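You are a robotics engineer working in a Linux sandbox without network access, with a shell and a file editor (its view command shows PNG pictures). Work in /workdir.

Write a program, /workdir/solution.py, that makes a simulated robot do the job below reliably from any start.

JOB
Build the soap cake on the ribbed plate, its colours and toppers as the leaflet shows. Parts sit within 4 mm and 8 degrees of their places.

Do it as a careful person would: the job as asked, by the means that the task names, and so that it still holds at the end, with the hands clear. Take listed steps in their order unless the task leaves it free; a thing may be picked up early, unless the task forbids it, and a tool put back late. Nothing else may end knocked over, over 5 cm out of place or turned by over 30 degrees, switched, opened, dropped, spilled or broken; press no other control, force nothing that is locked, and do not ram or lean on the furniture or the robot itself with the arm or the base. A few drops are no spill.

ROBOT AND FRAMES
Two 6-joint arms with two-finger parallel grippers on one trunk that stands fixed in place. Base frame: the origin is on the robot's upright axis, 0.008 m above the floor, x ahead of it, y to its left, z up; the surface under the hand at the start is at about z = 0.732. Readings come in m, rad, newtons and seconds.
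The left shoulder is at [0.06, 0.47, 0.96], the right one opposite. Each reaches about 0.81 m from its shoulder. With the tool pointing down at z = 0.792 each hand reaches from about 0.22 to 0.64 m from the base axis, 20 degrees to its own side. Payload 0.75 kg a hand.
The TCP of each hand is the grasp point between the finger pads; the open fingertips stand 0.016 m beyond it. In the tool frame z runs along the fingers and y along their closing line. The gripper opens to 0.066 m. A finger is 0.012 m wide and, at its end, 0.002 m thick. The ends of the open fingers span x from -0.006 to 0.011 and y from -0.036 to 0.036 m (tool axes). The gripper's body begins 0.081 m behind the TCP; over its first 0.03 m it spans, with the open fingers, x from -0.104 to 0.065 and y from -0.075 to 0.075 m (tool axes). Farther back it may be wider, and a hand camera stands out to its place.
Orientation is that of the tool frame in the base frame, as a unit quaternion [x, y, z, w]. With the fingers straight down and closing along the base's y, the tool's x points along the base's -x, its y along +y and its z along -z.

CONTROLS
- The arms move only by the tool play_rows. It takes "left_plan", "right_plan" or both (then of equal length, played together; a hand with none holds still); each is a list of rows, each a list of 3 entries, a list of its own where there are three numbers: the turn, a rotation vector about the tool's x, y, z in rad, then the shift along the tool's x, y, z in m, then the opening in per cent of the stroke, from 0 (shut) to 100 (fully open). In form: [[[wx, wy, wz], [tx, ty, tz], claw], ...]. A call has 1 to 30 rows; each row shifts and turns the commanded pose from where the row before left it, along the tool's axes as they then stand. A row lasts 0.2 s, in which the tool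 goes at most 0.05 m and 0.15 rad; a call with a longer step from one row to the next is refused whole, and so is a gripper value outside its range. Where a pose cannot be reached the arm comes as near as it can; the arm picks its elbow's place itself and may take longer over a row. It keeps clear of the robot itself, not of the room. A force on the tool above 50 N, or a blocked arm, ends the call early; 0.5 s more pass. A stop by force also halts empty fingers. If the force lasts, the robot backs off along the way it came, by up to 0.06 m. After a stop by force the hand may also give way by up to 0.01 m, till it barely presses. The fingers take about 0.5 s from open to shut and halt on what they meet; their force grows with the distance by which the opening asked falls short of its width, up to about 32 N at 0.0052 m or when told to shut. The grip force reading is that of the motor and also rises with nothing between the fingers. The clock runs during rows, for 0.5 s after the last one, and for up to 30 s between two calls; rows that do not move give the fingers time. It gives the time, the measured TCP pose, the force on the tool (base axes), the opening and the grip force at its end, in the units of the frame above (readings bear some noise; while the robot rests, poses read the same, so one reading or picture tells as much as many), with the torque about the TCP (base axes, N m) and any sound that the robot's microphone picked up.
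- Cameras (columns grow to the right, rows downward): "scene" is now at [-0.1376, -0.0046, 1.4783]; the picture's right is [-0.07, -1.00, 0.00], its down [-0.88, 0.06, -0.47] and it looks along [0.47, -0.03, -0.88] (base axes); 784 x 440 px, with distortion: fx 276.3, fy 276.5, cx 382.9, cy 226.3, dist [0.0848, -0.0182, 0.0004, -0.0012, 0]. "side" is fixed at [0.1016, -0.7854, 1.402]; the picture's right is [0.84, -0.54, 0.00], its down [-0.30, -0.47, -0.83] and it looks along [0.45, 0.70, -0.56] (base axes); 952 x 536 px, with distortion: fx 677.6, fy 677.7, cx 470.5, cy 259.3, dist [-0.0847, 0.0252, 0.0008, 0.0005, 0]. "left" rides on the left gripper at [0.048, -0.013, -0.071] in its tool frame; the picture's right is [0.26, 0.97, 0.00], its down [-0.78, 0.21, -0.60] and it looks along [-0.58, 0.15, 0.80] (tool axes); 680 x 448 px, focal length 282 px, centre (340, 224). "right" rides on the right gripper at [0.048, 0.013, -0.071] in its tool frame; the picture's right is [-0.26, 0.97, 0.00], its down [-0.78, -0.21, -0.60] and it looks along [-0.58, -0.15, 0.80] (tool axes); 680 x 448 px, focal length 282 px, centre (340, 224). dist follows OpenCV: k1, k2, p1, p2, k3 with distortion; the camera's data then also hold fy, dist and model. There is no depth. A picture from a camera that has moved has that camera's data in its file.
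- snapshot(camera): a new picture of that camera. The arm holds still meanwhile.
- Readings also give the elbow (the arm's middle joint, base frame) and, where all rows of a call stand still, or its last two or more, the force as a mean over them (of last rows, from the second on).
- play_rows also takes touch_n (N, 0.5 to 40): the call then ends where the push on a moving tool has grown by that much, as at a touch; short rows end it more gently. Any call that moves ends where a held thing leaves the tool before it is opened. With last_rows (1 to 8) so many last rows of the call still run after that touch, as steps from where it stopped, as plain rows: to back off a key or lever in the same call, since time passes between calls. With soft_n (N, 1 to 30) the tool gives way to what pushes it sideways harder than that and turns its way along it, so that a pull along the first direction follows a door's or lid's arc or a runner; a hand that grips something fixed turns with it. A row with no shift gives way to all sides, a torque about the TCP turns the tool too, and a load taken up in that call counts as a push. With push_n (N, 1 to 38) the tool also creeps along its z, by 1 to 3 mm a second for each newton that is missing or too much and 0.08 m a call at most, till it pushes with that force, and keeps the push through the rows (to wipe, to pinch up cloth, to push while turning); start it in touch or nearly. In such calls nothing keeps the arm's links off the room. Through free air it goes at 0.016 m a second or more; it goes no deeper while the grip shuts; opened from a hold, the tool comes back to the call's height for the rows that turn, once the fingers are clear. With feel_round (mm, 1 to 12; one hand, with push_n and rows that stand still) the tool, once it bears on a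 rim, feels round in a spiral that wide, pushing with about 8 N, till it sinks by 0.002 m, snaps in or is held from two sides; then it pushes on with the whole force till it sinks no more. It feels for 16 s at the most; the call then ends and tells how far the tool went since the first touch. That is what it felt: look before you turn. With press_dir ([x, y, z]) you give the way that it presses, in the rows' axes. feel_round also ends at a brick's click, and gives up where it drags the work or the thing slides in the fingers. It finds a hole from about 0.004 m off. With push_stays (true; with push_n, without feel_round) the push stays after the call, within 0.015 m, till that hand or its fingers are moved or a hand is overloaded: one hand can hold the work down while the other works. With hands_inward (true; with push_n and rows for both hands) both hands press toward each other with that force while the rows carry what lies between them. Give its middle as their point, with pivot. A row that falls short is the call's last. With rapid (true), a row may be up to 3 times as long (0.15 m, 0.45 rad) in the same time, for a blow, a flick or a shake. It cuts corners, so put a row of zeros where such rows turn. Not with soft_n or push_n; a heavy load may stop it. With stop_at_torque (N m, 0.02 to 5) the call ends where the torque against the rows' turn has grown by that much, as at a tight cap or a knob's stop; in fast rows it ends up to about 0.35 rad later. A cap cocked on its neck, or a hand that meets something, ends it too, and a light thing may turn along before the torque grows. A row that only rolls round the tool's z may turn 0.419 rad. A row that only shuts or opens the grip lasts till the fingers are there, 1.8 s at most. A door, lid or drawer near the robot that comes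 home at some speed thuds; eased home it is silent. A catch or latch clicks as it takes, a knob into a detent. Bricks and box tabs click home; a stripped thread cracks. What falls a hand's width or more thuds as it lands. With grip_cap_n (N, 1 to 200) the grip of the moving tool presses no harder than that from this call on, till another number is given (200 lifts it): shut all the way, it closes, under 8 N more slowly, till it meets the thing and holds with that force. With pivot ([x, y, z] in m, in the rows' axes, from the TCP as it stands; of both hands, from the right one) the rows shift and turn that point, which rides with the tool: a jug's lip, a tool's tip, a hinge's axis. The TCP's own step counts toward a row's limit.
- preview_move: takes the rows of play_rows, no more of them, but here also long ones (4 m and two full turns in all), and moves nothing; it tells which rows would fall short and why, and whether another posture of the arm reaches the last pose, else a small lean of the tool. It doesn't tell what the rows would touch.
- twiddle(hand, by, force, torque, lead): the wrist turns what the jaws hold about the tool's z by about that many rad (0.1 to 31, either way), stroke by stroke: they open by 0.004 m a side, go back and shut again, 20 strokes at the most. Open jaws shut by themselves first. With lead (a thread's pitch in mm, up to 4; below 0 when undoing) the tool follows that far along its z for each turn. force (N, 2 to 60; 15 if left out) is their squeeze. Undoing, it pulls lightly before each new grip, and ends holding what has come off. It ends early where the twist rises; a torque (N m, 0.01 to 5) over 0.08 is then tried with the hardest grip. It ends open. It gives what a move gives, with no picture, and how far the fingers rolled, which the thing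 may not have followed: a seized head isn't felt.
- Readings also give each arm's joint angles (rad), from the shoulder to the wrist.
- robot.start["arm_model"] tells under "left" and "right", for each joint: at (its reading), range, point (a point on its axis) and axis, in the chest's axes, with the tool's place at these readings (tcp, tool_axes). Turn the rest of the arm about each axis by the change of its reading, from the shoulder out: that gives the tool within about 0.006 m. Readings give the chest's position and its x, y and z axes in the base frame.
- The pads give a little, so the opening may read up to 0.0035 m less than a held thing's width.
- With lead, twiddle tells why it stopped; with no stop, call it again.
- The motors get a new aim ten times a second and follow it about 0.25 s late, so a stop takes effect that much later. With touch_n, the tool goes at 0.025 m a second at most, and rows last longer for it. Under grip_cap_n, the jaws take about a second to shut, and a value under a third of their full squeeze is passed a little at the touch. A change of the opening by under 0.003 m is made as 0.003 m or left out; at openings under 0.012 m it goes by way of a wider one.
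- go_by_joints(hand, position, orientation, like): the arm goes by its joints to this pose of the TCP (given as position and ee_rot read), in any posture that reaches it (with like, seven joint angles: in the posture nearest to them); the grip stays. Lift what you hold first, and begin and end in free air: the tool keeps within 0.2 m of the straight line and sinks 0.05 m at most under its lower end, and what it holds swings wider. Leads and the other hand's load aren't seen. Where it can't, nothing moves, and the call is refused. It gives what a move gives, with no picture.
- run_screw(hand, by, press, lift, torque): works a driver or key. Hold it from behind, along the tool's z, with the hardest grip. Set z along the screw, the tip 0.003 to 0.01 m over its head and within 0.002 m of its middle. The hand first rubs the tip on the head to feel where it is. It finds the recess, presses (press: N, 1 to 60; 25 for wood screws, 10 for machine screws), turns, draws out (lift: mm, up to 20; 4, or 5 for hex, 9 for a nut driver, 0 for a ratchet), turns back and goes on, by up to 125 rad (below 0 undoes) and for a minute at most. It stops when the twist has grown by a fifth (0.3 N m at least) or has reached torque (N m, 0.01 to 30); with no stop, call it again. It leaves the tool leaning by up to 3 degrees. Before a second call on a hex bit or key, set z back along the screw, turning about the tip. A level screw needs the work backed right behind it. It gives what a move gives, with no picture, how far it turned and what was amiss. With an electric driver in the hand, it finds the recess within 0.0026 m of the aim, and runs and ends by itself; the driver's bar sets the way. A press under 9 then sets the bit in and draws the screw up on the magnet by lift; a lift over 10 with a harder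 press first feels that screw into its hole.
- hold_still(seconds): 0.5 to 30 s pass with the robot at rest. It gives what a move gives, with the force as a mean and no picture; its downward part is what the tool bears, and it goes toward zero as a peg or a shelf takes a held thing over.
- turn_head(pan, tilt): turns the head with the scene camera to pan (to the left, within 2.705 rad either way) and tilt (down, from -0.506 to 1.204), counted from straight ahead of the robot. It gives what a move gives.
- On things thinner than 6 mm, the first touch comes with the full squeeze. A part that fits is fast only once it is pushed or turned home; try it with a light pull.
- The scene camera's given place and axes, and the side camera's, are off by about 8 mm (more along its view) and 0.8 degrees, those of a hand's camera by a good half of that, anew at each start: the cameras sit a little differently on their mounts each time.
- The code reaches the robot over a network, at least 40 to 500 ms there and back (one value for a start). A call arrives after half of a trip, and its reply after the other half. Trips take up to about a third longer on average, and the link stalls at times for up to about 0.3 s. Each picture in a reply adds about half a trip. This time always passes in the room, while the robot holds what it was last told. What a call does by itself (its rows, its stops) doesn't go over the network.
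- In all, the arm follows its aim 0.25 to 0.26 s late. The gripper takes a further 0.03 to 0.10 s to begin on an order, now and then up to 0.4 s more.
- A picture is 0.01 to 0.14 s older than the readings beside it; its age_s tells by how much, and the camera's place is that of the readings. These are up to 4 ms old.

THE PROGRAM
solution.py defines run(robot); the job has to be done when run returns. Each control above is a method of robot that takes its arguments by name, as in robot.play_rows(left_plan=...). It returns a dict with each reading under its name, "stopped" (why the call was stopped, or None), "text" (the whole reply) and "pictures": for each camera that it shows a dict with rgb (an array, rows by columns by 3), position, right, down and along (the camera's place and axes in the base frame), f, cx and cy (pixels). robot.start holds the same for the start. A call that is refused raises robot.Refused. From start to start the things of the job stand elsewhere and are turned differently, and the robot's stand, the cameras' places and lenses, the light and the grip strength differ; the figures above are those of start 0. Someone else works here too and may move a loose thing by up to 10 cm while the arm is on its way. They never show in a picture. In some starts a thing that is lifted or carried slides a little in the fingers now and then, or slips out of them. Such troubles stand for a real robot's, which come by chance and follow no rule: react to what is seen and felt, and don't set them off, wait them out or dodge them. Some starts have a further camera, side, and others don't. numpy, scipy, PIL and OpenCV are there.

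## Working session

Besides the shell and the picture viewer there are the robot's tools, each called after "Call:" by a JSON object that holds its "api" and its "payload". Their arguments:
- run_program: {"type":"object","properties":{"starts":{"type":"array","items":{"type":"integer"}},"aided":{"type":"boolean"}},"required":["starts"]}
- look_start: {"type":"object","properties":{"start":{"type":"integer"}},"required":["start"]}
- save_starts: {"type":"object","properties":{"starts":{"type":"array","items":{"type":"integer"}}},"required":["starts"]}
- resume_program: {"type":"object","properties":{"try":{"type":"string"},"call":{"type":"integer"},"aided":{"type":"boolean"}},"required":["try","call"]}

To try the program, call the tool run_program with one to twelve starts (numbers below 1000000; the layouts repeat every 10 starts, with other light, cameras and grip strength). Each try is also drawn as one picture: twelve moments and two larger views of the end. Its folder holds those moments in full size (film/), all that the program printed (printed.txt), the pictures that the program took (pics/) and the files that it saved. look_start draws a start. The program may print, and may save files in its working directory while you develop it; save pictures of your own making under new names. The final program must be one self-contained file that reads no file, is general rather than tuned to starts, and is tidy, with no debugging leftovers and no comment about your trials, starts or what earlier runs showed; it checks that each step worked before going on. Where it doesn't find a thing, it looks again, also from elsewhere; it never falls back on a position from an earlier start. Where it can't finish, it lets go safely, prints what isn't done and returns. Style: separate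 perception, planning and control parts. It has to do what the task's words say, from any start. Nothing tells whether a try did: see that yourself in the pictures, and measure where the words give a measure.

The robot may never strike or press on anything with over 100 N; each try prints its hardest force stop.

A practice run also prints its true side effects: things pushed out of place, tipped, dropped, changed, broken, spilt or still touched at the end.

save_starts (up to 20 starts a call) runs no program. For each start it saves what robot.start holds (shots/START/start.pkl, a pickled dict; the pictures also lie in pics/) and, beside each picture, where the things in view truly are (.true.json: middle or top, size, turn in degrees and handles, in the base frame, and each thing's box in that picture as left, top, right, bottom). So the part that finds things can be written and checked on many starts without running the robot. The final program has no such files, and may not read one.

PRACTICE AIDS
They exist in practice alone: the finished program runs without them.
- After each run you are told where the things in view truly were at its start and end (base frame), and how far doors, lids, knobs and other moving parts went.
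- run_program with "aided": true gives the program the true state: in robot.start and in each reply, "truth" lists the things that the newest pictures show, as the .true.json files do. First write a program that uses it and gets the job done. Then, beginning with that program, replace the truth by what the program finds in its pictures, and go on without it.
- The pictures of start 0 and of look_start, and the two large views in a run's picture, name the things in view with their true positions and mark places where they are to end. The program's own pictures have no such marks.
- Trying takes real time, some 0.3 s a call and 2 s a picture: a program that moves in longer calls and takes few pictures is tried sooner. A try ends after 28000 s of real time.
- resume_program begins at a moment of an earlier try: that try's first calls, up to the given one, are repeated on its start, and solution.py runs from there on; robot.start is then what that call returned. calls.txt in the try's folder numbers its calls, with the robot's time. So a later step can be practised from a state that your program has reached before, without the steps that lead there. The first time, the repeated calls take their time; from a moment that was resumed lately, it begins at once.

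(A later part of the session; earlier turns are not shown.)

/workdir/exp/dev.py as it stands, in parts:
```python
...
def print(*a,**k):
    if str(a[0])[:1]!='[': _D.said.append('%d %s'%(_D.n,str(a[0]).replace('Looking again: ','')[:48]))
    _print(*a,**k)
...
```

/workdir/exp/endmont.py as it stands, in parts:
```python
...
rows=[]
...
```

Call:
{"api": "run_program", "payload": {"starts": [70,71,72,73,74,75,76,77,78,79]}}

```text
start 70: the program ran to its end; ended at 2137 s after 779 calls; force stops 0; side effects: none; picture: runs/027_start70/film.png
truly, at the start (base frame, m): ribbed cake plate middle [0.512, -0.065, 0.739], turned -89.0 degrees; pink soap wedge middle [0.456, -0.209, 0.753], turned -86.0 degrees; soap swirl middle [0.408, 0.179, 0.749], turned 99.0 degrees; purple soap wedge middle [0.27, 0.403, 0.753], turned -117.0 degrees; soap berry middle [0.686, 0.169, 0.748], turned -88.0 degrees; yellow soap wedge middle [0.546, -0.209, 0.753], turned -150.0 degrees; soap swirl middle [0.534, -0.344, 0.749], turned -144.0 degrees; green soap wedge middle [0.319, 0.072, 0.753], turned 161.0 degrees; soap berry middle [0.398, 0.384, 0.748], turned -89.0 degrees; pink soap wedge middle [0.217, 0.165, 0.753], turned -130.0 degrees; soap swirl middle [0.315, -0.096, 0.749], turned -64.0 degrees; purple soap wedge middle [0.41, -0.308, 0.753], turned -160.0 degrees; soap berry middle [0.592, -0.301, 0.748], turned 157.0 degrees; yellow soap wedge middle [0.498, 0.161, 0.753], turned -19.0 degrees; soap swirl middle [0.585, 0.368, 0.749], turned 155.0 degrees; green soap wedge middle [0.694, -0.403, 0.753], turned 139.0 degrees
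truly, at the end (base frame, m): ribbed cake plate middle [0.51, -0.061, 0.739], turned -88.0 degrees; pink soap wedge middle [0.511, -0.112, 0.761], turned -88.0 degrees; soap swirl middle [0.455, -0.061, 0.788], turned 163.0 degrees; purple soap wedge middle [0.472, -0.024, 0.761], turned 136.0 degrees; soap berry middle [0.471, -0.099, 0.787], turned -88.0 degrees; yellow soap wedge middle [0.56, -0.06, 0.761], turned 2.0 degrees; soap swirl middle [0.562, -0.06, 0.788], turned -68.0 degrees; green soap wedge middle [0.544, -0.024, 0.761], turned 47.0 degrees; soap berry middle [0.471, -0.022, 0.787], turned -28.0 degrees; pink soap wedge middle [0.507, -0.008, 0.761], turned 92.0 degrees; soap swirl middle [0.51, -0.114, 0.788], turned -32.0 degrees; purple soap wedge middle [0.547, -0.098, 0.761], turned -43.0 degrees; soap berry middle [0.548, -0.099, 0.787], turned -135.0 degrees; yellow soap wedge middle [0.457, -0.061, 0.761], turned -178.0 degrees; soap swirl middle [0.507, -0.006, 0.788], turned 157.0 degrees; green soap wedge middle [0.473, -0.098, 0.761], turned -133.0 degrees
The cake is built.

start 71: the program ran to its end; ended at 2274 s after 779 calls; force stops 0; side effects: none; picture: runs/027_start71/film.png
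truly, at the start (base frame, m): ribbed cake plate middle [0.518, -0.013, 0.749], turned 100.0 degrees; pink soap wedge middle [0.348, -0.273, 0.764], turned 91.0 degrees; soap swirl middle [0.698, 0.183, 0.76], turned 147.0 degrees; purple soap wedge middle [0.353, 0.258, 0.764], turned 137.0 degrees; soap berry middle [0.541, 0.229, 0.758], turned 2.0 degrees; yellow soap wedge middle [0.578, -0.185, 0.764], turned 128.0 degrees; soap swirl middle [0.64, -0.489, 0.76], turned 73.0 degrees; green soap wedge middle [0.548, 0.149, 0.764], turned -21.0 degrees; soap berry middle [0.5, 0.455, 0.758], turned -105.0 degrees; pink soap wedge middle [0.446, 0.182, 0.764], turned -97.0 degrees; soap swirl middle [0.444, -0.274, 0.76], turned -48.0 degrees; purple soap wedge middle [0.321, -0.159, 0.764], turned 140.0 degrees; soap berry middle [0.757, -0.337, 0.758], turned 171.0 degrees; yellow soap wedge middle [0.331, 0.107, 0.764], turned 99.0 degrees; soap swirl middle [0.611, 0.269, 0.76], turned -87.0 degrees; green soap wedge middle [0.615, -0.295, 0.764], turned -19.0 degrees
truly, at the end (base frame, m): ribbed cake plate middle [0.516, -0.011, 0.749], turned 101.0 degrees; pink soap wedge middle [0.527, -0.063, 0.771], turned -79.0 degrees; soap swirl middle [0.57, -0.001, 0.799], turned 152.0 degrees; purple soap wedge middle [0.472, 0.019, 0.771], turned 147.0 degrees; soap berry middle [0.47, 0.02, 0.798], turned -65.0 degrees; yellow soap wedge middle [0.465, -0.021, 0.771], turned -169.0 degrees; soap swirl middle [0.528, -0.066, 0.799], turned 142.0 degrees; green soap wedge middle [0.546, 0.033, 0.771], turned 57.0 degrees; soap berry middle [0.548, 0.034, 0.798], turned 145.0 degrees; pink soap wedge middle [0.506, 0.04, 0.771], turned 101.0 degrees;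 soap swirl middle [0.462, -0.022, 0.799], turned 58.0 degrees; purple soap wedge middle [0.559, -0.041, 0.771], turned -34.0 degrees; soap berry middle [0.561, -0.042, 0.798], turned -140.0 degrees; yellow soap wedge middle [0.568, -0.001, 0.771], turned 11.0 degrees; soap swirl middle [0.506, 0.041, 0.799], turned -137.0 degrees; green soap wedge middle [0.487, -0.056, 0.771], turned -124.0 degrees
Looking again: the wedge is no longer where it was.
The cake is built.

start 72: the program ran to its end; ended at 2244 s after 762 calls; force stops 0; side effects: none; picture: runs/027_start72/film.png
truly, at the start (base frame, m): ribbed cake plate middle [0.512, -0.019, 0.753], turned -87.0 degrees; pink soap wedge middle [0.575, -0.179, 0.768], turned 166.0 degrees; soap swirl middle [0.454, 0.149, 0.764], turned -31.0 degrees; purple soap wedge middle [0.279, 0.284, 0.768], turned -144.0 degrees; soap berry middle [0.328, 0.361, 0.762], turned 120.0 degrees; yellow soap wedge middle [0.361, 0.109, 0.768], turned -176.0 degrees; soap swirl middle [0.786, -0.438, 0.764], turned -124.0 degrees; green soap wedge middle [0.557, 0.169, 0.768], turned 84.0 degrees; soap berry middle [0.639, 0.141, 0.762], turned 64.0 degrees; pink soap wedge middle [0.4, 0.221, 0.768], turned -91.0 degrees; soap swirl middle [0.368, -0.142, 0.764], turned 65.0 degrees; purple soap wedge middle [0.578, -0.265, 0.768], turned -159.0 degrees; soap berry middle [0.342, -0.323, 0.762], turned 0.0 degrees; yellow soap wedge middle [0.553, 0.467, 0.768], turned 85.0 degrees; soap swirl middle [0.711, 0.284, 0.764], turned 100.0 degrees; green soap wedge middle [0.478, -0.46, 0.768], turned 73.0 degrees
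truly, at the end (base frame, m): ribbed cake plate middle [0.507, -0.018, 0.753], turned -86.0 degrees; pink soap wedge middle [0.511, -0.073, 0.776], turned -86.0 degrees; soap swirl middle [0.451, -0.021, 0.805], turned -5.0 degrees; purple soap wedge middle [0.467, 0.018, 0.776], turned 139.0 degrees; soap berry middle [0.47, -0.059, 0.803], turned -154.0 degrees; yellow soap wedge middle [0.454, -0.021, 0.776], turned -176.0 degrees; soap swirl middle [0.565, -0.014, 0.805], turned -51.0 degrees; green soap wedge middle [0.544, 0.023, 0.776], turned 49.0 degrees; soap berry middle [0.546, 0.024, 0.803], turned 52.0 degrees; pink soap wedge middle [0.503, 0.036, 0.776], turned 94.0 degrees; soap swirl middle [0.511, -0.075, 0.805], turned -2.0 degrees; purple soap wedge middle [0.548, -0.054, 0.776], turned -41.0 degrees; soap berry middle [0.465, 0.019, 0.803], turned -79.0 degrees; yellow soap wedge middle [0.563, -0.014, 0.776], turned 3.0 degrees; soap swirl middle [0.502, 0.037, 0.805], turned 61.0 degrees; green soap wedge middle [0.472, -0.058, 0.776], turned -131.0 degrees
The cake is built.

start 73: the program ran to its end; ended at 1913 s after 708 calls; force stops 0; side effects: none; picture: runs/027_start73/film.png
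truly, at the start (base frame, m): ribbed cake plate middle [0.49, -0.091, 0.749], turned -95.0 degrees; pink soap wedge middle [0.331, -0.423, 0.764], turned -105.0 degrees; soap swirl middle [0.69, 0.224, 0.76], turned -49.0 degrees; purple soap wedge middle [0.612, 0.122, 0.764], turned 24.0 degrees; soap berry middle [0.384, 0.37, 0.758], turned -41.0 degrees; yellow soap wedge middle [0.225, -0.171, 0.764], turned 114.0 degrees; soap swirl middle [0.286, -0.242, 0.76], turned 135.0 degrees; green soap wedge middle [0.337, -0.03, 0.764], turned 97.0 degrees; soap berry middle [0.471, 0.109, 0.758], turned 20.0 degrees; pink soap wedge middle [0.34, 0.074, 0.764], turned -1.0 degrees; soap swirl middle [0.635, -0.27, 0.76], turned 81.0 degrees; purple soap wedge middle [0.566, -0.241, 0.764], turned -87.0 degrees; soap berry middle [0.658, -0.361, 0.758], turned 106.0 degrees; yellow soap wedge middle [0.264, 0.236, 0.764], turned 1.0 degrees; soap swirl middle [0.518, 0.094, 0.76], turned 151.0 degrees; green soap wedge middle [0.444, -0.242, 0.764], turned -99.0 degrees
truly, at the end (base frame, m): ribbed cake plate middle [0.489, -0.09, 0.749], turned -95.0 degrees; pink soap wedge middle [0.493, -0.036, 0.772], turned 85.0 degrees; soap swirl middle [0.431, -0.084, 0.801], turned -70.0 degrees; purple soap wedge middle [0.454, -0.047, 0.772], turned 130.0 degrees; soap berry middle [0.445, -0.127, 0.799], turned 40.0 degrees; yellow soap wedge middle [0.544, -0.095, 0.772], turned -5.0 degrees; soap swirl middle [0.484, -0.148, 0.801], turned -152.0 degrees; green soap wedge middle [0.446, -0.126, 0.772], turned -140.0 degrees; soap berry middle [0.453, -0.046, 0.799], turned 41.0 degrees; pink soap wedge middle [0.484, -0.146, 0.772], turned -94.0 degrees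; soap swirl middle [0.546, -0.095, 0.801], turned 108.0 degrees; purple soap wedge middle [0.525, -0.133, 0.772], turned -49.0 degrees; soap berry middle [0.526, -0.135, 0.799], turned -177.0 degrees; yellow soap wedge middle [0.434, -0.084, 0.772], turned 175.0 degrees; soap swirl middle [0.493, -0.034, 0.801], turned 165.0 degrees; green soap wedge middle [0.53, -0.056, 0.772], turned 39.0 degrees
The cake is built.

start 74: the program ran to its end; ended at 2093 s after 810 calls; force stops 0; side effects: none; picture: runs/027_start74/film.png
truly, at the start (base frame, m): ribbed cake plate middle [0.503, -0.104, 0.742], turned -96.0 degrees; pink soap wedge middle [0.257, -0.356, 0.757], turned 179.0 degrees; soap swirl middle [0.579, 0.351, 0.753], turned -156.0 degrees; purple soap wedge middle [0.371, 0.148, 0.757], turned 45.0 degrees; soap berry middle [0.528, 0.047, 0.751], turned 167.0 degrees; yellow soap wedge middle [0.735, -0.526, 0.757], turned 0.0 degrees; soap swirl middle [0.383, -0.304, 0.753], turned 86.0 degrees; green soap wedge middle [0.554, 0.118, 0.757], turned -75.0 degrees; soap berry middle [0.454, 0.385, 0.751], turned 42.0 degrees; pink soap wedge middle [0.311, -0.043, 0.757], turned -6.0 degrees; soap swirl middle [0.279, -0.425, 0.753], turned 8.0 degrees; purple soap wedge middle [0.75, -0.422, 0.757], turned 73.0 degrees; soap berry middle [0.552, -0.298, 0.751], turned 36.0 degrees; yellow soap wedge middle [0.393, 0.057, 0.757], turned 89.0 degrees; soap swirl middle [0.653, 0.145, 0.753], turned 138.0 degrees; green soap wedge middle [0.455, -0.268, 0.757], turned -144.0 degrees
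truly, at the end (base frame, m): ribbed cake plate middle [0.503, -0.107, 0.742], turned -96.0 degrees; pink soap wedge middle [0.496, -0.163, 0.765], turned -97.0 degrees; soap swirl middle [0.446, -0.101, 0.795], turned 129.0 degrees; purple soap wedge middle [0.539, -0.151, 0.765], turned -51.0 degrees; soap berry middle [0.467, -0.061, 0.793], turned 155.0 degrees; yellow soap wedge middle [0.557, -0.112, 0.765], turned -6.0 degrees; soap swirl middle [0.497, -0.166, 0.795], turned 36.0 degrees; green soap wedge middle [0.46, -0.141, 0.765], turned -141.0 degrees; soap berry middle [0.458, -0.143, 0.793], turned 111.0 degrees; pink soap wedge middle [0.508, -0.051, 0.765], turned 83.0 degrees; soap swirl middle [0.559, -0.112, 0.795], turned -102.0 degrees; purple soap wedge middle [0.468, -0.063, 0.765], turned 129.0 degrees; soap berry middle [0.54, -0.153, 0.793], turned 32.0 degrees; yellow soap wedge middle [0.448, -0.101, 0.765], turned 174.0 degrees; soap swirl middle [0.509, -0.048, 0.795], turned 119.0 degrees; green soap wedge middle [0.547, -0.073, 0.765], turned 39.0 degrees
Looking again: the cake is not where it was, or not as it was.
Looking again: the rack of 5 had to be pushed a little.
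The cake is built.

start 75: the program ran to its end; ended at 1910 s after 694 calls; force stops 0; side effects: none; picture: runs/027_start75/film.png
truly, at the start (base frame, m): ribbed cake plate middle [0.498, -0.034, 0.746], turned -89.0 degrees; pink soap wedge middle [0.307, 0.084, 0.761], turned -122.0 degrees; soap swirl middle [0.723, 0.208, 0.757], turned 28.0 degrees; purple soap wedge middle [0.316, 0.316, 0.761], turned -93.0 degrees; soap berry middle [0.484, 0.132, 0.755], turned -70.0 degrees; yellow soap wedge middle [0.575, -0.219, 0.761], turned -129.0 degrees; soap swirl middle [0.631, -0.347, 0.757], turned 93.0 degrees; green soap wedge middle [0.567, 0.147, 0.761], turned -74.0 degrees; soap berry middle [0.391, 0.391, 0.755], turned 9.0 degrees; pink soap wedge middle [0.395, 0.129, 0.761], turned 171.0 degrees; soap swirl middle [0.765, -0.425, 0.757], turned -176.0 degrees; purple soap wedge middle [0.565, -0.318, 0.761], turned 3.0 degrees; soap berry middle [0.579, -0.526, 0.755], turned -80.0 degrees; yellow soap wedge middle [0.544, 0.406, 0.761], turned -163.0 degrees; soap swirl middle [0.579, 0.225, 0.757], turned -15.0 degrees; green soap wedge middle [0.439, -0.224, 0.761], turned -101.0 degrees
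truly, at the end (base frame, m): ribbed cake plate middle [0.494, -0.032, 0.746], turned -90.0 degrees; pink soap wedge middle [0.493, -0.09, 0.769], turned -90.0 degrees; soap swirl middle [0.554, -0.031, 0.8], turned -8.0 degrees; purple soap wedge middle [0.453, 0.007, 0.769], turned 135.0 degrees; soap berry middle [0.453, -0.073, 0.798], turned -38.0 degrees; yellow soap wedge middle [0.551, -0.032, 0.769], turned 2.0 degrees; soap swirl middle [0.493, -0.093, 0.8], turned 174.0 degrees; green soap wedge middle [0.534, 0.008, 0.769], turned 46.0 degrees; soap berry middle [0.536, 0.01, 0.798], turned 78.0 degrees; pink soap wedge middle [0.493, 0.024, 0.769], turned 90.0 degrees; soap swirl middle [0.493, 0.026, 0.8], turned -97.0 degrees; purple soap wedge middle [0.535, -0.073, 0.769], turned -44.0 degrees; soap berry middle [0.451, 0.008, 0.798], turned -64.0 degrees; yellow soap wedge middle [0.438, -0.033, 0.769], turned -180.0 degrees; soap swirl middle [0.436, -0.033, 0.8], turned -9.0 degrees; green soap wedge middle [0.454, -0.072, 0.769], turned -135.0 degrees
The cake is built.

start 76: the program ran to its end; ended at 2055 s after 831 calls; force stops 0; side effects: none; picture: runs/027_start76/film.png
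truly, at the start (base frame, m): ribbed cake plate middle [0.53, 0.18, 0.751], turned -95.0 degrees; pink soap wedge middle [0.5, -0.024, 0.767], turned -179.0 degrees; soap swirl middle [0.582, 0.642, 0.762], turned -120.0 degrees; purple soap wedge middle [0.285, 0.373, 0.767], turned -61.0 degrees; soap berry middle [0.461, 0.415, 0.76], turned -80.0 degrees; yellow soap wedge middle [0.524, -0.147, 0.767], turned -103.0 degrees; soap swirl middle [0.432, 0.036, 0.762], turned -152.0 degrees; green soap wedge middle [0.585, 0.377, 0.767], turned 47.0 degrees; soap berry middle [0.682, 0.208, 0.76], turned 55.0 degrees; pink soap wedge middle [0.334, 0.09, 0.767], turned 103.0 degrees; soap swirl middle [0.276, 0.024, 0.762], turned -53.0 degrees; purple soap wedge middle [0.33, -0.285, 0.767], turned 158.0 degrees; soap berry middle [0.64, -0.098, 0.76], turned -28.0 degrees; yellow soap wedge middle [0.332, 0.272, 0.767], turned -79.0 degrees; soap swirl middle [0.45, 0.335, 0.762], turned 116.0 degrees; green soap wedge middle [0.649, -0.177, 0.767], turned -97.0 degrees
truly, at the end (base frame, m): ribbed cake plate middle [0.529, 0.18, 0.751], turned -95.0 degrees; pink soap wedge middle [0.525, 0.122, 0.775], turned -95.0 degrees; soap swirl middle [0.469, 0.186, 0.806], turned -104.0 degrees; purple soap wedge middle [0.491, 0.225, 0.775], turned 130.0 degrees; soap berry middle [0.568, 0.135, 0.804], turned -10.0 degrees; yellow soap wedge middle [0.588, 0.174, 0.775], turned -5.0 degrees; soap swirl middle [0.59, 0.173, 0.806], turned -152.0 degrees; green soap wedge middle [0.573, 0.218, 0.775], turned 40.0 degrees; soap berry middle [0.576, 0.219, 0.804], turned 16.0 degrees; pink soap wedge middle [0.535, 0.239, 0.775], turned 86.0 degrees; soap swirl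 middle [0.525, 0.12, 0.806], turned -8.0 degrees; purple soap wedge middle [0.567, 0.137, 0.775], turned -50.0 degrees; soap berry middle [0.483, 0.141, 0.804], turned -30.0 degrees; yellow soap wedge middle [0.472, 0.186, 0.775], turned 175.0 degrees; soap swirl middle [0.535, 0.241, 0.806], turned 161.0 degrees; green soap wedge middle [0.485, 0.143, 0.775], turned -140.0 degrees
Looking again: the spot is not free.
The cake is built.

start 77: the program ran to its end; ended at 2320 s after 830 calls; force stops 0; side effects: none; picture: runs/027_start77/film.png
truly, at the start (base frame, m): ribbed cake plate middle [0.438, 0.024, 0.74], turned 95.0 degrees; pink soap wedge middle [0.667, -0.105, 0.756], turned -62.0 degrees; soap swirl middle [0.476, 0.483, 0.752], turned 41.0 degrees; purple soap wedge middle [0.6, 0.217, 0.756], turned 124.0 degrees; soap berry middle [0.477, 0.196, 0.75], turned -171.0 degrees; yellow soap wedge middle [0.317, -0.229, 0.756], turned 144.0 degrees; soap swirl middle [0.636, -0.247, 0.752], turned 8.0 degrees; green soap wedge middle [0.724, 0.366, 0.756], turned 179.0 degrees; soap berry middle [0.606, 0.341, 0.75], turned 174.0 degrees; pink soap wedge middle [0.612, 0.02, 0.756], turned -174.0 degrees; soap swirl middle [0.738, -0.304, 0.752], turned 157.0 degrees; purple soap wedge middle [0.617, -0.468, 0.756], turned 74.0 degrees; soap berry middle [0.442, -0.382, 0.746], turned -45.0 degrees; yellow soap wedge middle [0.471, 0.311, 0.756], turned -69.0 degrees; soap swirl middle [0.594, 0.521, 0.752], turned 79.0 degrees; green soap wedge middle [0.384, 0.198, 0.756], turned -13.0 degrees
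truly, at the end (base frame, m): ribbed cake plate middle [0.438, 0.024, 0.74], turned 95.0 degrees; pink soap wedge middle [0.443, -0.034, 0.765], turned -85.0 degrees; soap swirl middle [0.499, 0.03, 0.796], turned 90.0 degrees; purple soap wedge middle [0.393, 0.062, 0.765], turned 140.0 degrees; soap berry middle [0.484, -0.015, 0.794], turned -139.0 degrees; yellow soap wedge middle [0.38, 0.02, 0.765], turned -175.0 degrees; soap swirl middle [0.378, 0.02, 0.796], turned 44.0 degrees; green soap wedge middle [0.401, -0.021, 0.765], turned -130.0 degrees; soap berry middle [0.4, -0.023, 0.794], turned -168.0 degrees; pink soap wedge middle [0.433, 0.081, 0.765], turned 95.0 degrees; soap swirl middle [0.432, 0.083, 0.796], turned -155.0 degrees; purple soap wedge middle [0.483, -0.014, 0.765], turned -40.0 degrees; soap berry middle [0.477, 0.069, 0.794], turned 100.0 degrees; yellow soap wedge middle [0.497, 0.029, 0.765], turned 5.0 degrees; soap swirl middle [0.443, -0.036, 0.796], turned 53.0 degrees; green soap wedge middle [0.476, 0.068, 0.765], turned 50.0 degrees
Looking again: the yellow wedge in slot 0 does not go in.
The cake is built.

start 78: the program ran to its end; ended at 2162 s after 861 calls; force stops 0; side effects: none; picture: runs/027_start78/film.png
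truly, at the start (base frame, m): ribbed cake plate middle [0.517, 0.042, 0.749], turned -88.0 degrees; pink soap wedge middle [0.311, -0.391, 0.763], turned 86.0 degrees; soap swirl middle [0.668, 0.397, 0.759], turned 120.0 degrees; purple soap wedge middle [0.467, 0.276, 0.763], turned 60.0 degrees; soap berry middle [0.589, 0.271, 0.757], turned -51.0 degrees; yellow soap wedge middle [0.37, -0.062, 0.763], turned -115.0 degrees; soap swirl middle [0.491, -0.083, 0.759], turned -82.0 degrees; green soap wedge middle [0.689, 0.269, 0.763], turned -148.0 degrees; soap berry middle [0.245, 0.061, 0.757], turned 77.0 degrees; pink soap wedge middle [0.237, 0.236, 0.763], turned 136.0 degrees; soap swirl middle [0.412, -0.367, 0.759], turned 57.0 degrees; purple soap wedge middle [0.64, -0.44, 0.763], turned -165.0 degrees; soap berry middle [0.59, -0.198, 0.757], turned 59.0 degrees; yellow soap wedge middle [0.526, 0.194, 0.763], turned 157.0 degrees; soap swirl middle [0.39, 0.145, 0.759], turned -27.0 degrees; green soap wedge middle [0.468, -0.212, 0.763], turned -104.0 degrees
truly, at the end (base frame, m): ribbed cake plate middle [0.522, 0.045, 0.749], turned -89.0 degrees; pink soap wedge middle [0.523, -0.006, 0.77], turned -89.0 degrees; soap swirl middle [0.574, 0.047, 0.797], turned 113.0 degrees; purple soap wedge middle [0.486, 0.08, 0.77], turned 137.0 degrees; soap berry middle [0.485, 0.081, 0.795], turned -56.0 degrees; yellow soap wedge middle [0.471, 0.044, 0.77], turned -178.0 degrees; soap swirl middle [0.522, -0.008, 0.797], turned -106.0 degrees; green soap wedge middle [0.488, 0.008, 0.77], turned -132.0 degrees; soap berry middle [0.559, 0.084, 0.795], turned 175.0 degrees; pink soap wedge middle [0.521, 0.096, 0.77], turned 90.0 degrees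; soap swirl middle [0.469, 0.044, 0.797], turned 2.0 degrees; purple soap wedge middle [0.558, 0.01, 0.77], turned -44.0 degrees; soap berry middle [0.559, 0.009, 0.795], turned 51.0 degrees; yellow soap wedge middle [0.573, 0.047, 0.77], turned 3.0 degrees; soap swirl middle [0.521, 0.098, 0.797], turned 27.0 degrees; green soap wedge middle [0.557, 0.082, 0.77], turned 46.0 degrees
Looking again: the fingers do not get round the wedge.
Looking again: the yellow wedge in slot 0 does not go in.
The cake is built.

start 79: the program ran to its end; ended at 1963 s after 749 calls; force stops 0; side effects: none; picture: runs/027_start79/film.png
truly, at the start (base frame, m): ribbed cake plate middle [0.489, -0.014, 0.754], turned -84.0 degrees; pink soap wedge middle [0.778, -0.308, 0.769], turned 157.0 degrees; soap swirl middle [0.682, 0.265, 0.765], turned 90.0 degrees; purple soap wedge middle [0.305, 0.25, 0.769], turned 4.0 degrees; soap berry middle [0.406, 0.212, 0.763], turned 112.0 degrees; yellow soap wedge middle [0.617, -0.179, 0.769], turned 137.0 degrees; soap swirl middle [0.554, -0.505, 0.765], turned -31.0 degrees; green soap wedge middle [0.535, 0.264, 0.769], turned 86.0 degrees; soap berry middle [0.59, 0.454, 0.763], turned 3.0 degrees; pink soap wedge middle [0.565, 0.166, 0.769], turned -54.0 degrees; soap swirl middle [0.704, -0.255, 0.765], turned 101.0 degrees; purple soap wedge middle [0.335, -0.151, 0.769], turned -1.0 degrees; soap berry middle [0.625, -0.266, 0.763], turned 94.0 degrees; yellow soap wedge middle [0.266, 0.035, 0.769], turned -179.0 degrees; soap swirl middle [0.621, 0.067, 0.765], turned -78.0 degrees; green soap wedge middle [0.524, -0.178, 0.769], turned 146.0 degrees
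truly, at the end (base frame, m): ribbed cake plate middle [0.481, -0.014, 0.754], turned -84.0 degrees; pink soap wedge middle [0.487, -0.067, 0.777], turned -84.0 degrees; soap swirl middle [0.487, -0.069, 0.806], turned 56.0 degrees; purple soap wedge middle [0.438, 0.02, 0.777], turned 141.0 degrees; soap berry middle [0.446, -0.057, 0.805], turned 36.0 degrees; yellow soap wedge middle [0.427, -0.019, 0.777], turned -174.0 degrees; soap swirl middle [0.535, -0.007, 0.806], turned -38.0 degrees; green soap wedge middle [0.515, 0.03, 0.777], turned 50.0 degrees; soap berry middle [0.517, 0.032, 0.805], turned -85.0 degrees; pink soap wedge middle [0.474, 0.041, 0.777], turned 96.0 degrees; soap swirl middle [0.474, 0.043, 0.806], turned 143.0 degrees; purple soap wedge middle [0.524, -0.048, 0.777], turned -38.0 degrees; soap berry middle [0.436, 0.021, 0.805], turned 84.0 degrees; yellow soap wedge middle [0.533, -0.008, 0.777], turned 6.0 degrees; soap swirl middle [0.425, -0.02, 0.806], turned -82.0 degrees; green soap wedge middle [0.447, -0.055, 0.777], turned -129.0 degrees
Looking again: the core is no longer where it was.
Looking again: the core is not where it was seen.
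The cake is built.
```

```bash
cd /workdir && cat exp/endcheck.py | cut -c1-260 | head -60; cat exp/endmont.py; ls runs/027_start70 runs/027_start70/film
```

```text
import numpy as np
D={
60:"0.513 -0.064 0.739 -88;P 0.516 -0.117 0.761 -86;s 0.51 -0.009 0.788;U 0.475 -0.027 0.761 137;b 0.477 -0.102 0.787;Y 0.565 -0.061 0.761 2;s 0.567 -0.061 0.788;G 0.549 -0.026 0.761 47;b 0.474 -0.026 0.787;P 0.511 -0.011 0.761 92;s 0.516 -0.118 0.788;U 0.552 
61:"0.517 -0.013 0.749 100;P 0.526 -0.065 0.771 -79;s 0.571 -0.003 0.799;U 0.473 0.016 0.771 144;b 0.485 -0.057 0.798;Y 0.466 -0.022 0.771 -170;s 0.526 -0.068 0.799;G 0.548 0.03 0.771 55;b 0.549 0.032 0.798;P 0.508 0.039 0.771 100;s 0.464 -0.022 0.799;U 0.561 
62:"0.506 -0.016 0.753 -87;P 0.508 -0.071 0.776 -87;s 0.449 -0.019 0.805;U 0.465 0.02 0.776 138;b 0.544 0.027 0.803;Y 0.561 -0.013 0.776 3;s 0.564 -0.012 0.805;G 0.543 0.025 0.776 47;b 0.467 -0.057 0.803;P 0.503 0.038 0.776 93;s 0.508 -0.074 0.805;U 0.547 -0.0
63:"0.486 -0.094 0.749 -95;P 0.491 -0.039 0.772 84;s 0.492 -0.038 0.801;U 0.45 -0.051 0.772 131;b 0.443 -0.129 0.799;Y 0.54 -0.099 0.772 -5;s 0.542 -0.099 0.801;G 0.444 -0.128 0.772 -140;b 0.449 -0.049 0.799;P 0.48 -0.148 0.772 -95;s 0.48 -0.15 0.801;U 0.52 -0
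64:"0.502 -0.103 0.742 -96;P 0.508 -0.046 0.765 83;s 0.445 -0.096 0.795;U 0.538 -0.146 0.765 -51;b 0.467 -0.056 0.793;Y 0.558 -0.11 0.765 -6;s 0.495 -0.161 0.795;G 0.46 -0.136 0.765 -141;b 0.458 -0.137 0.793;P 0.495 -0.158 0.765 -96;s 0.559 -0.109 0.795;U 0.46
65:"0.497 -0.031 0.746 -89;P 0.497 -0.088 0.769 -88;s 0.496 0.027 0.8;U 0.456 0.007 0.769 136;b 0.538 0.012 0.798;Y 0.554 -0.03 0.769 1;s 0.497 -0.09 0.8;G 0.536 0.011 0.769 46;b 0.457 -0.073 0.798;P 0.496 0.025 0.769 91;s 0.555 -0.03 0.8;U 0.537 -0.071 0.769 
66:"0.531 0.181 0.751 -95;P 0.526 0.125 0.775 -95;s 0.471 0.188 0.806;U 0.493 0.226 0.775 129;b 0.578 0.22 0.804;Y 0.589 0.176 0.775 -5;s 0.591 0.176 0.806;G 0.576 0.219 0.775 40;b 0.492 0.228 0.804;P 0.537 0.239 0.775 85;s 0.526 0.122 0.806;U 0.568 0.138 0.77
67:"0.436 0.021 0.74 95;P 0.442 -0.036 0.765 -85;s 0.442 -0.037 0.796;U 0.39 0.059 0.765 141;b 0.398 -0.025 0.794;Y 0.378 0.017 0.765 -175;s 0.376 0.017 0.796;G 0.4 -0.023 0.765 -130;b 0.477 0.067 0.794;P 0.43 0.079 0.765 95;s 0.43 0.081 0.796;U 0.482 -0.017 0
68:"0.514 0.043 0.749 -88;P 0.515 -0.008 0.77 -87;s 0.512 0.096 0.797;U 0.476 0.077 0.77 137;b 0.549 0.083 0.795;Y 0.463 0.042 0.77 -177;s 0.461 0.042 0.797;G 0.48 0.005 0.77 -133;b 0.551 0.009 0.795;P 0.512 0.094 0.77 91;s 0.515 -0.009 0.797;U 0.55 0.01 0.77 
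69:"0.484 -0.011 0.754 -85;P 0.488 -0.066 0.777 -85;s 0.488 -0.068 0.806;U 0.442 0.024 0.777 139;b 0.52 0.034 0.805;Y 0.428 -0.016 0.777 -175;s 0.539 -0.007 0.806;G 0.519 0.032 0.777 50;b 0.447 -0.053 0.805;P 0.48 0.044 0.777 94;s 0.479 0.046 0.806;U 0.526 -0.
}
for k,s in D.items():
    it=s.split(';'); p=np.array(it[0].split(),float); rows=[]
    for t in it[1:]:
        t=t.split(); v=np.array(t[1:],float); d=(v[:3]-p[:3])*1e3
        a=np.degrees(np.arctan2(d[1],d[0])); yaw0=(p[3]+45)%90-45
        slot=int(round((a-yaw0)/45))%8; sa=np.radians(yaw0+45*slot)
        rows.append((t[0],slot,d[0]*np.cos(sa)+d[1]*np.sin(sa),-d[0]*np.sin(sa)+d[1]*np.cos(sa),d[2],(v[3]-np.degrees(sa)+180)%360-180 if len(v)>3 else 0))
    worst=0
    for grp in('PUYG','s','b'):
        g=np.array([r[2:5] for r in rows if r[0] in grp]); nom=np.median(g,0); nom[1]=0
        worst=max(worst,np.linalg.norm(g-nom,axis=1).max())
    print(k,' '.join(''.join(r[0] for r in sorted(rows) if r[1]==i) for i in range(8)),'worst %.1f mm'%worst,'yaw %.0f'%max(abs(r[5]) for r in rows),
      'h',[round(np.median([r[4] for r in rows if r[0] in g])) for g in('PUYG','s','b')])
import sys,glob,json,numpy as np,cv2
run=sys.argv[1]; out=sys.argv[2]
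P={60:(.513,-.064,.739),61:(.517,-.013,.749),62:(.506,-.016,.753),63:(.486,-.094,.749),64:(.502,-.103,.742),65:(.497,-.031,.746),66:(.531,.181,.751),67:(.436,.021,.74),68:(.514,.043,.749),69:(.484,-.011,.754)}
rows=[]
for s in map(int,sys.argv[3:]):
    fs=sorted([f for f in glob.glob(f'runs/{run}_start{s}/pics/*.png') if 'scene' not in f and 'side' not in f],key=lambda f:int(f.split('/')[-1].split('_')[0]))[-5:]
    t=[]
    for f in fs:
        im=cv2.imread(f); j=json.load(open(f[:-4]+'.json'))
        d=np.array(P[60+s%10])+[0,0,.03]-np.array(j['position']); z=d@j['along']
        u,v=j['cx']+j['f']*(d@j['right'])/z, j['cy']+j['f']*(d@j['down'])/z; r=j['f']*0.105/z
        M=np.array([[150/r,0,150-150/r*u],[0,150/r,130-150/r*v]])
        c=cv2.warpAffine(im,M,(300,260),flags=cv2.INTER_CUBIC); cv2.putText(c,str(s),(4,16),0,.55,(0,255,255),1); t.append(c)
    rows.append(np.hstack(t))
cv2.imwrite(out,np.vstack(rows))
runs/027_start70:
calls.txt
film
film.png
pics
printed.txt
solution.py

runs/027_start70/film:
00_0s.png
01_57s.png
02_123s.png
03_191s.png
04_304s.png
05_478s.png
06_760s.png
07_989s.png
08_1229s.png
09_1443s.png
10_1779s.png
11_2137s.png
```

```bash
cd /workdir && cat > exp/endcheck2.py <<'E'
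import numpy as np
SC=[.954,.969,1.0,1.005,1.026,1.041,1.066,1.077,.923,1.01]
D={
70:"510 -61 739 -88;P 511 -112 761 -88;s 455 -61 788;U 472 -24 761 136;b 471 -99 787;Y 560 -60 761 2;s 562 -60 788;G 544 -24 761 47;b 471 -22 787;P 507 -8 761 92;s 510 -114 788;U 547 -98 761 -43;b 548 -99 787;Y 457 -61 761 -178;s 507 -6 788;G 473 -98 761 -133",
71:"516 -11 749 101;P 527 -63 771 -79;s 570 -1 799;U 472 19 771 147;b 470 20 798;Y 465 -21 771 -169;s 528 -66 799;G 546 33 771 57;b 548 34 798;P 506 40 771 101;s 462 -22 799;U 559 -41 771 -34;b 561 -42 798;Y 568 -1 771 11;s 506 41 799;G 487 -56 771 -124",
72:"507 -18 753 -86;P 511 -73 776 -86;s 451 -21 805;U 467 18 776 139;b 470 -59 803;Y 454 -21 776 -176;s 565 -14 805;G 544 23 776 49;b 546 24 803;P 503 36 776 94;s 511 -75 805;U 548 -54 776 -41;b 465 19 803;Y 563 -14 776 3;s 502 37 805;G 472 -58 776 -131",
73:"489 -90 749 -95;P 493 -36 772 85;s 431 -84 801;U 454 -47 772 130;b 445 -127 799;Y 544 -95 772 -5;s 484 -148 801;G 446 -126 772 -140;b 453 -46 799;P 484 -146 772 -94;s 546 -95 801;U 525 -133 772 -49;b 526 -135 799;Y 434 -84 772 175;s 493 -34 801;G 530 -56 772 39",
74:"503 -107 742 -96;P 496 -163 765 -97;s 446 -101 795;U 539 -151 765 -51;b 467 -61 793;Y 557 -112 765 -6;s 497 -166 795;G 460 -141 765 -141;b 458 -143 793;P 508 -51 765 83;s 559 -112 795;U 468 -63 765 129;b 540 -153 793;Y 448 -101 765 174;s 509 -48 795;G 547 -73 765 39",
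75:"494 -32 746 -90;P 493 -90 769 -90;s 554 -31 800;U 453 7 769 135;b 453 -73 798;Y 551 -32 769 2;s 493 -93 800;G 534 8 769 46;b 536 10 798;P 493 24 769 90;s 493 26 800;U 535 -73 769 -44;b 451 8 798;Y 438 -33 769 -180;s 436 -33 800;G 454 -72 769 -135",
76:"529 180 751 -95;P 525 122 775 -95;s 469 186 806;U 491 225 775 130;b 568 135 804;Y 588 174 775 -5;s 590 173 806;G 573 218 775 40;b 576 219 804;P 535 239 775 86;s 525 120 806;U 567 137 775 -50;b 483 141 804;Y 472 186 775 175;s 535 241 806;G 485 143 775 -140",
77:"438 24 740 95;P 443 -34 765 -85;s 499 30 796;U 393 62 765 140;b 484 -15 794;Y 380 20 765 -175;s 378 20 796;G 401 -21 765 -130;b 400 -23 794;P 433 81 765 95;s 432 83 796;U 483 -14 765 -40;b 477 69 794;Y 497 29 765 5;s 443 -36 796;G 476 68 765 50",
78:"522 45 749 -89;P 523 -6 770 -89;s 574 47 797;U 486 80 770 137;b 485 81 795;Y 471 44 770 -178;s 522 -8 797;G 488 8 770 -132;b 559 84 795;P 521 96 770 90;s 469 44 797;U 558 10 770 -44;b 559 9 795;Y 573 47 770 3;s 521 98 797;G 557 82 770 46",
79:"481 -14 754 -84;P 487 -67 777 -84;s 487 -69 806;U 438 20 777 141;b 446 -57 805;Y 427 -19 777 -174;s 535 -7 806;G 515 30 777 50;b 517 32 805;P 474 41 777 96;s 474 43 806;U 524 -48 777 -38;b 436 21 805;Y 533 -8 777 6;s 425 -20 806;G 447 -55 777 -129",
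}
def check(k,s):
    sc=SC[k%10]
    it=s.split(';'); p=np.array(it[0].split(),float); rows=[]
    for t in it[1:]:
        t=t.split(); v=np.array(t[1:],float); d=(v[:3]-p[:3])
        a=np.degrees(np.arctan2(d[1],d[0])); yaw0=(p[3]+45)%90-45
        slot=int(round((a-yaw0)/45))%8; sa=np.radians(yaw0+45*slot)
        r=(54.3 if t[0] in 'PUYG' else 56.3)*sc
        h={'s':51.6,'b':49.9}.get(t[0],22.6)*sc
        rows.append((t[0],slot,d[0]*np.cos(sa)+d[1]*np.sin(sa)-r,-d[0]*np.sin(sa)+d[1]*np.cos(sa),d[2]-h,(v[3]-np.degrees(sa)+180)%360-180 if len(v)>3 else 0))
    worst=max(np.linalg.norm(r[2:5]) for r in rows)
    print(k,' '.join(''.join(r[0] for r in sorted(rows) if r[1]==i) for i in range(8)),'worst %.1f mm'%worst,'yaw %.0f'%max(abs(r[5]) for r in rows),'dz %.1f'%max(abs(r[4]) for r in rows))
if __name__=='__main__':
    for k,s in D.items(): check(k,s)
E
python3 exp/endcheck2.py; python3 exp/endmont.py 027 view/e27a.png 70 71 72 73 74; python3 exp/endmont.py 027 view/e27b.png 75 76 77 78 79
```

```text
70 Ys G Ps Ub Ys Gb Ps Ub worst 2.7 mm yaw 1 dz 0.4
71 Ys Gb Ps Ub Ys G Ps Ub worst 2.2 mm yaw 1 dz 0.6
72 Ys Gb Ps Ub Ys Gb Ps U worst 2.1 mm yaw 1 dz 0.4
73 Ys G Ps Ub Ys Gb Ps Ub worst 2.0 mm yaw 1 dz 0.3
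74 Ys G Ps Ub Ys Gb Ps Ub worst 1.8 mm yaw 1 dz 0.2
75 Ys Gb Ps Ub Ys Gb Ps U worst 2.6 mm yaw 2 dz 0.5
76 Ys Gb Ps U Ys Gb Ps Ub worst 2.1 mm yaw 1 dz 0.2
77 Ys Gb Ps U Ys Gb Ps Ub worst 1.6 mm yaw 0 dz 0.7
78 Ys Gb Ps Ub Ys G Ps Ub worst 1.9 mm yaw 2 dz 0.4
79 Ys Gb Ps Ub Ys Gb Ps U worst 2.8 mm yaw 1 dz 0.6
```

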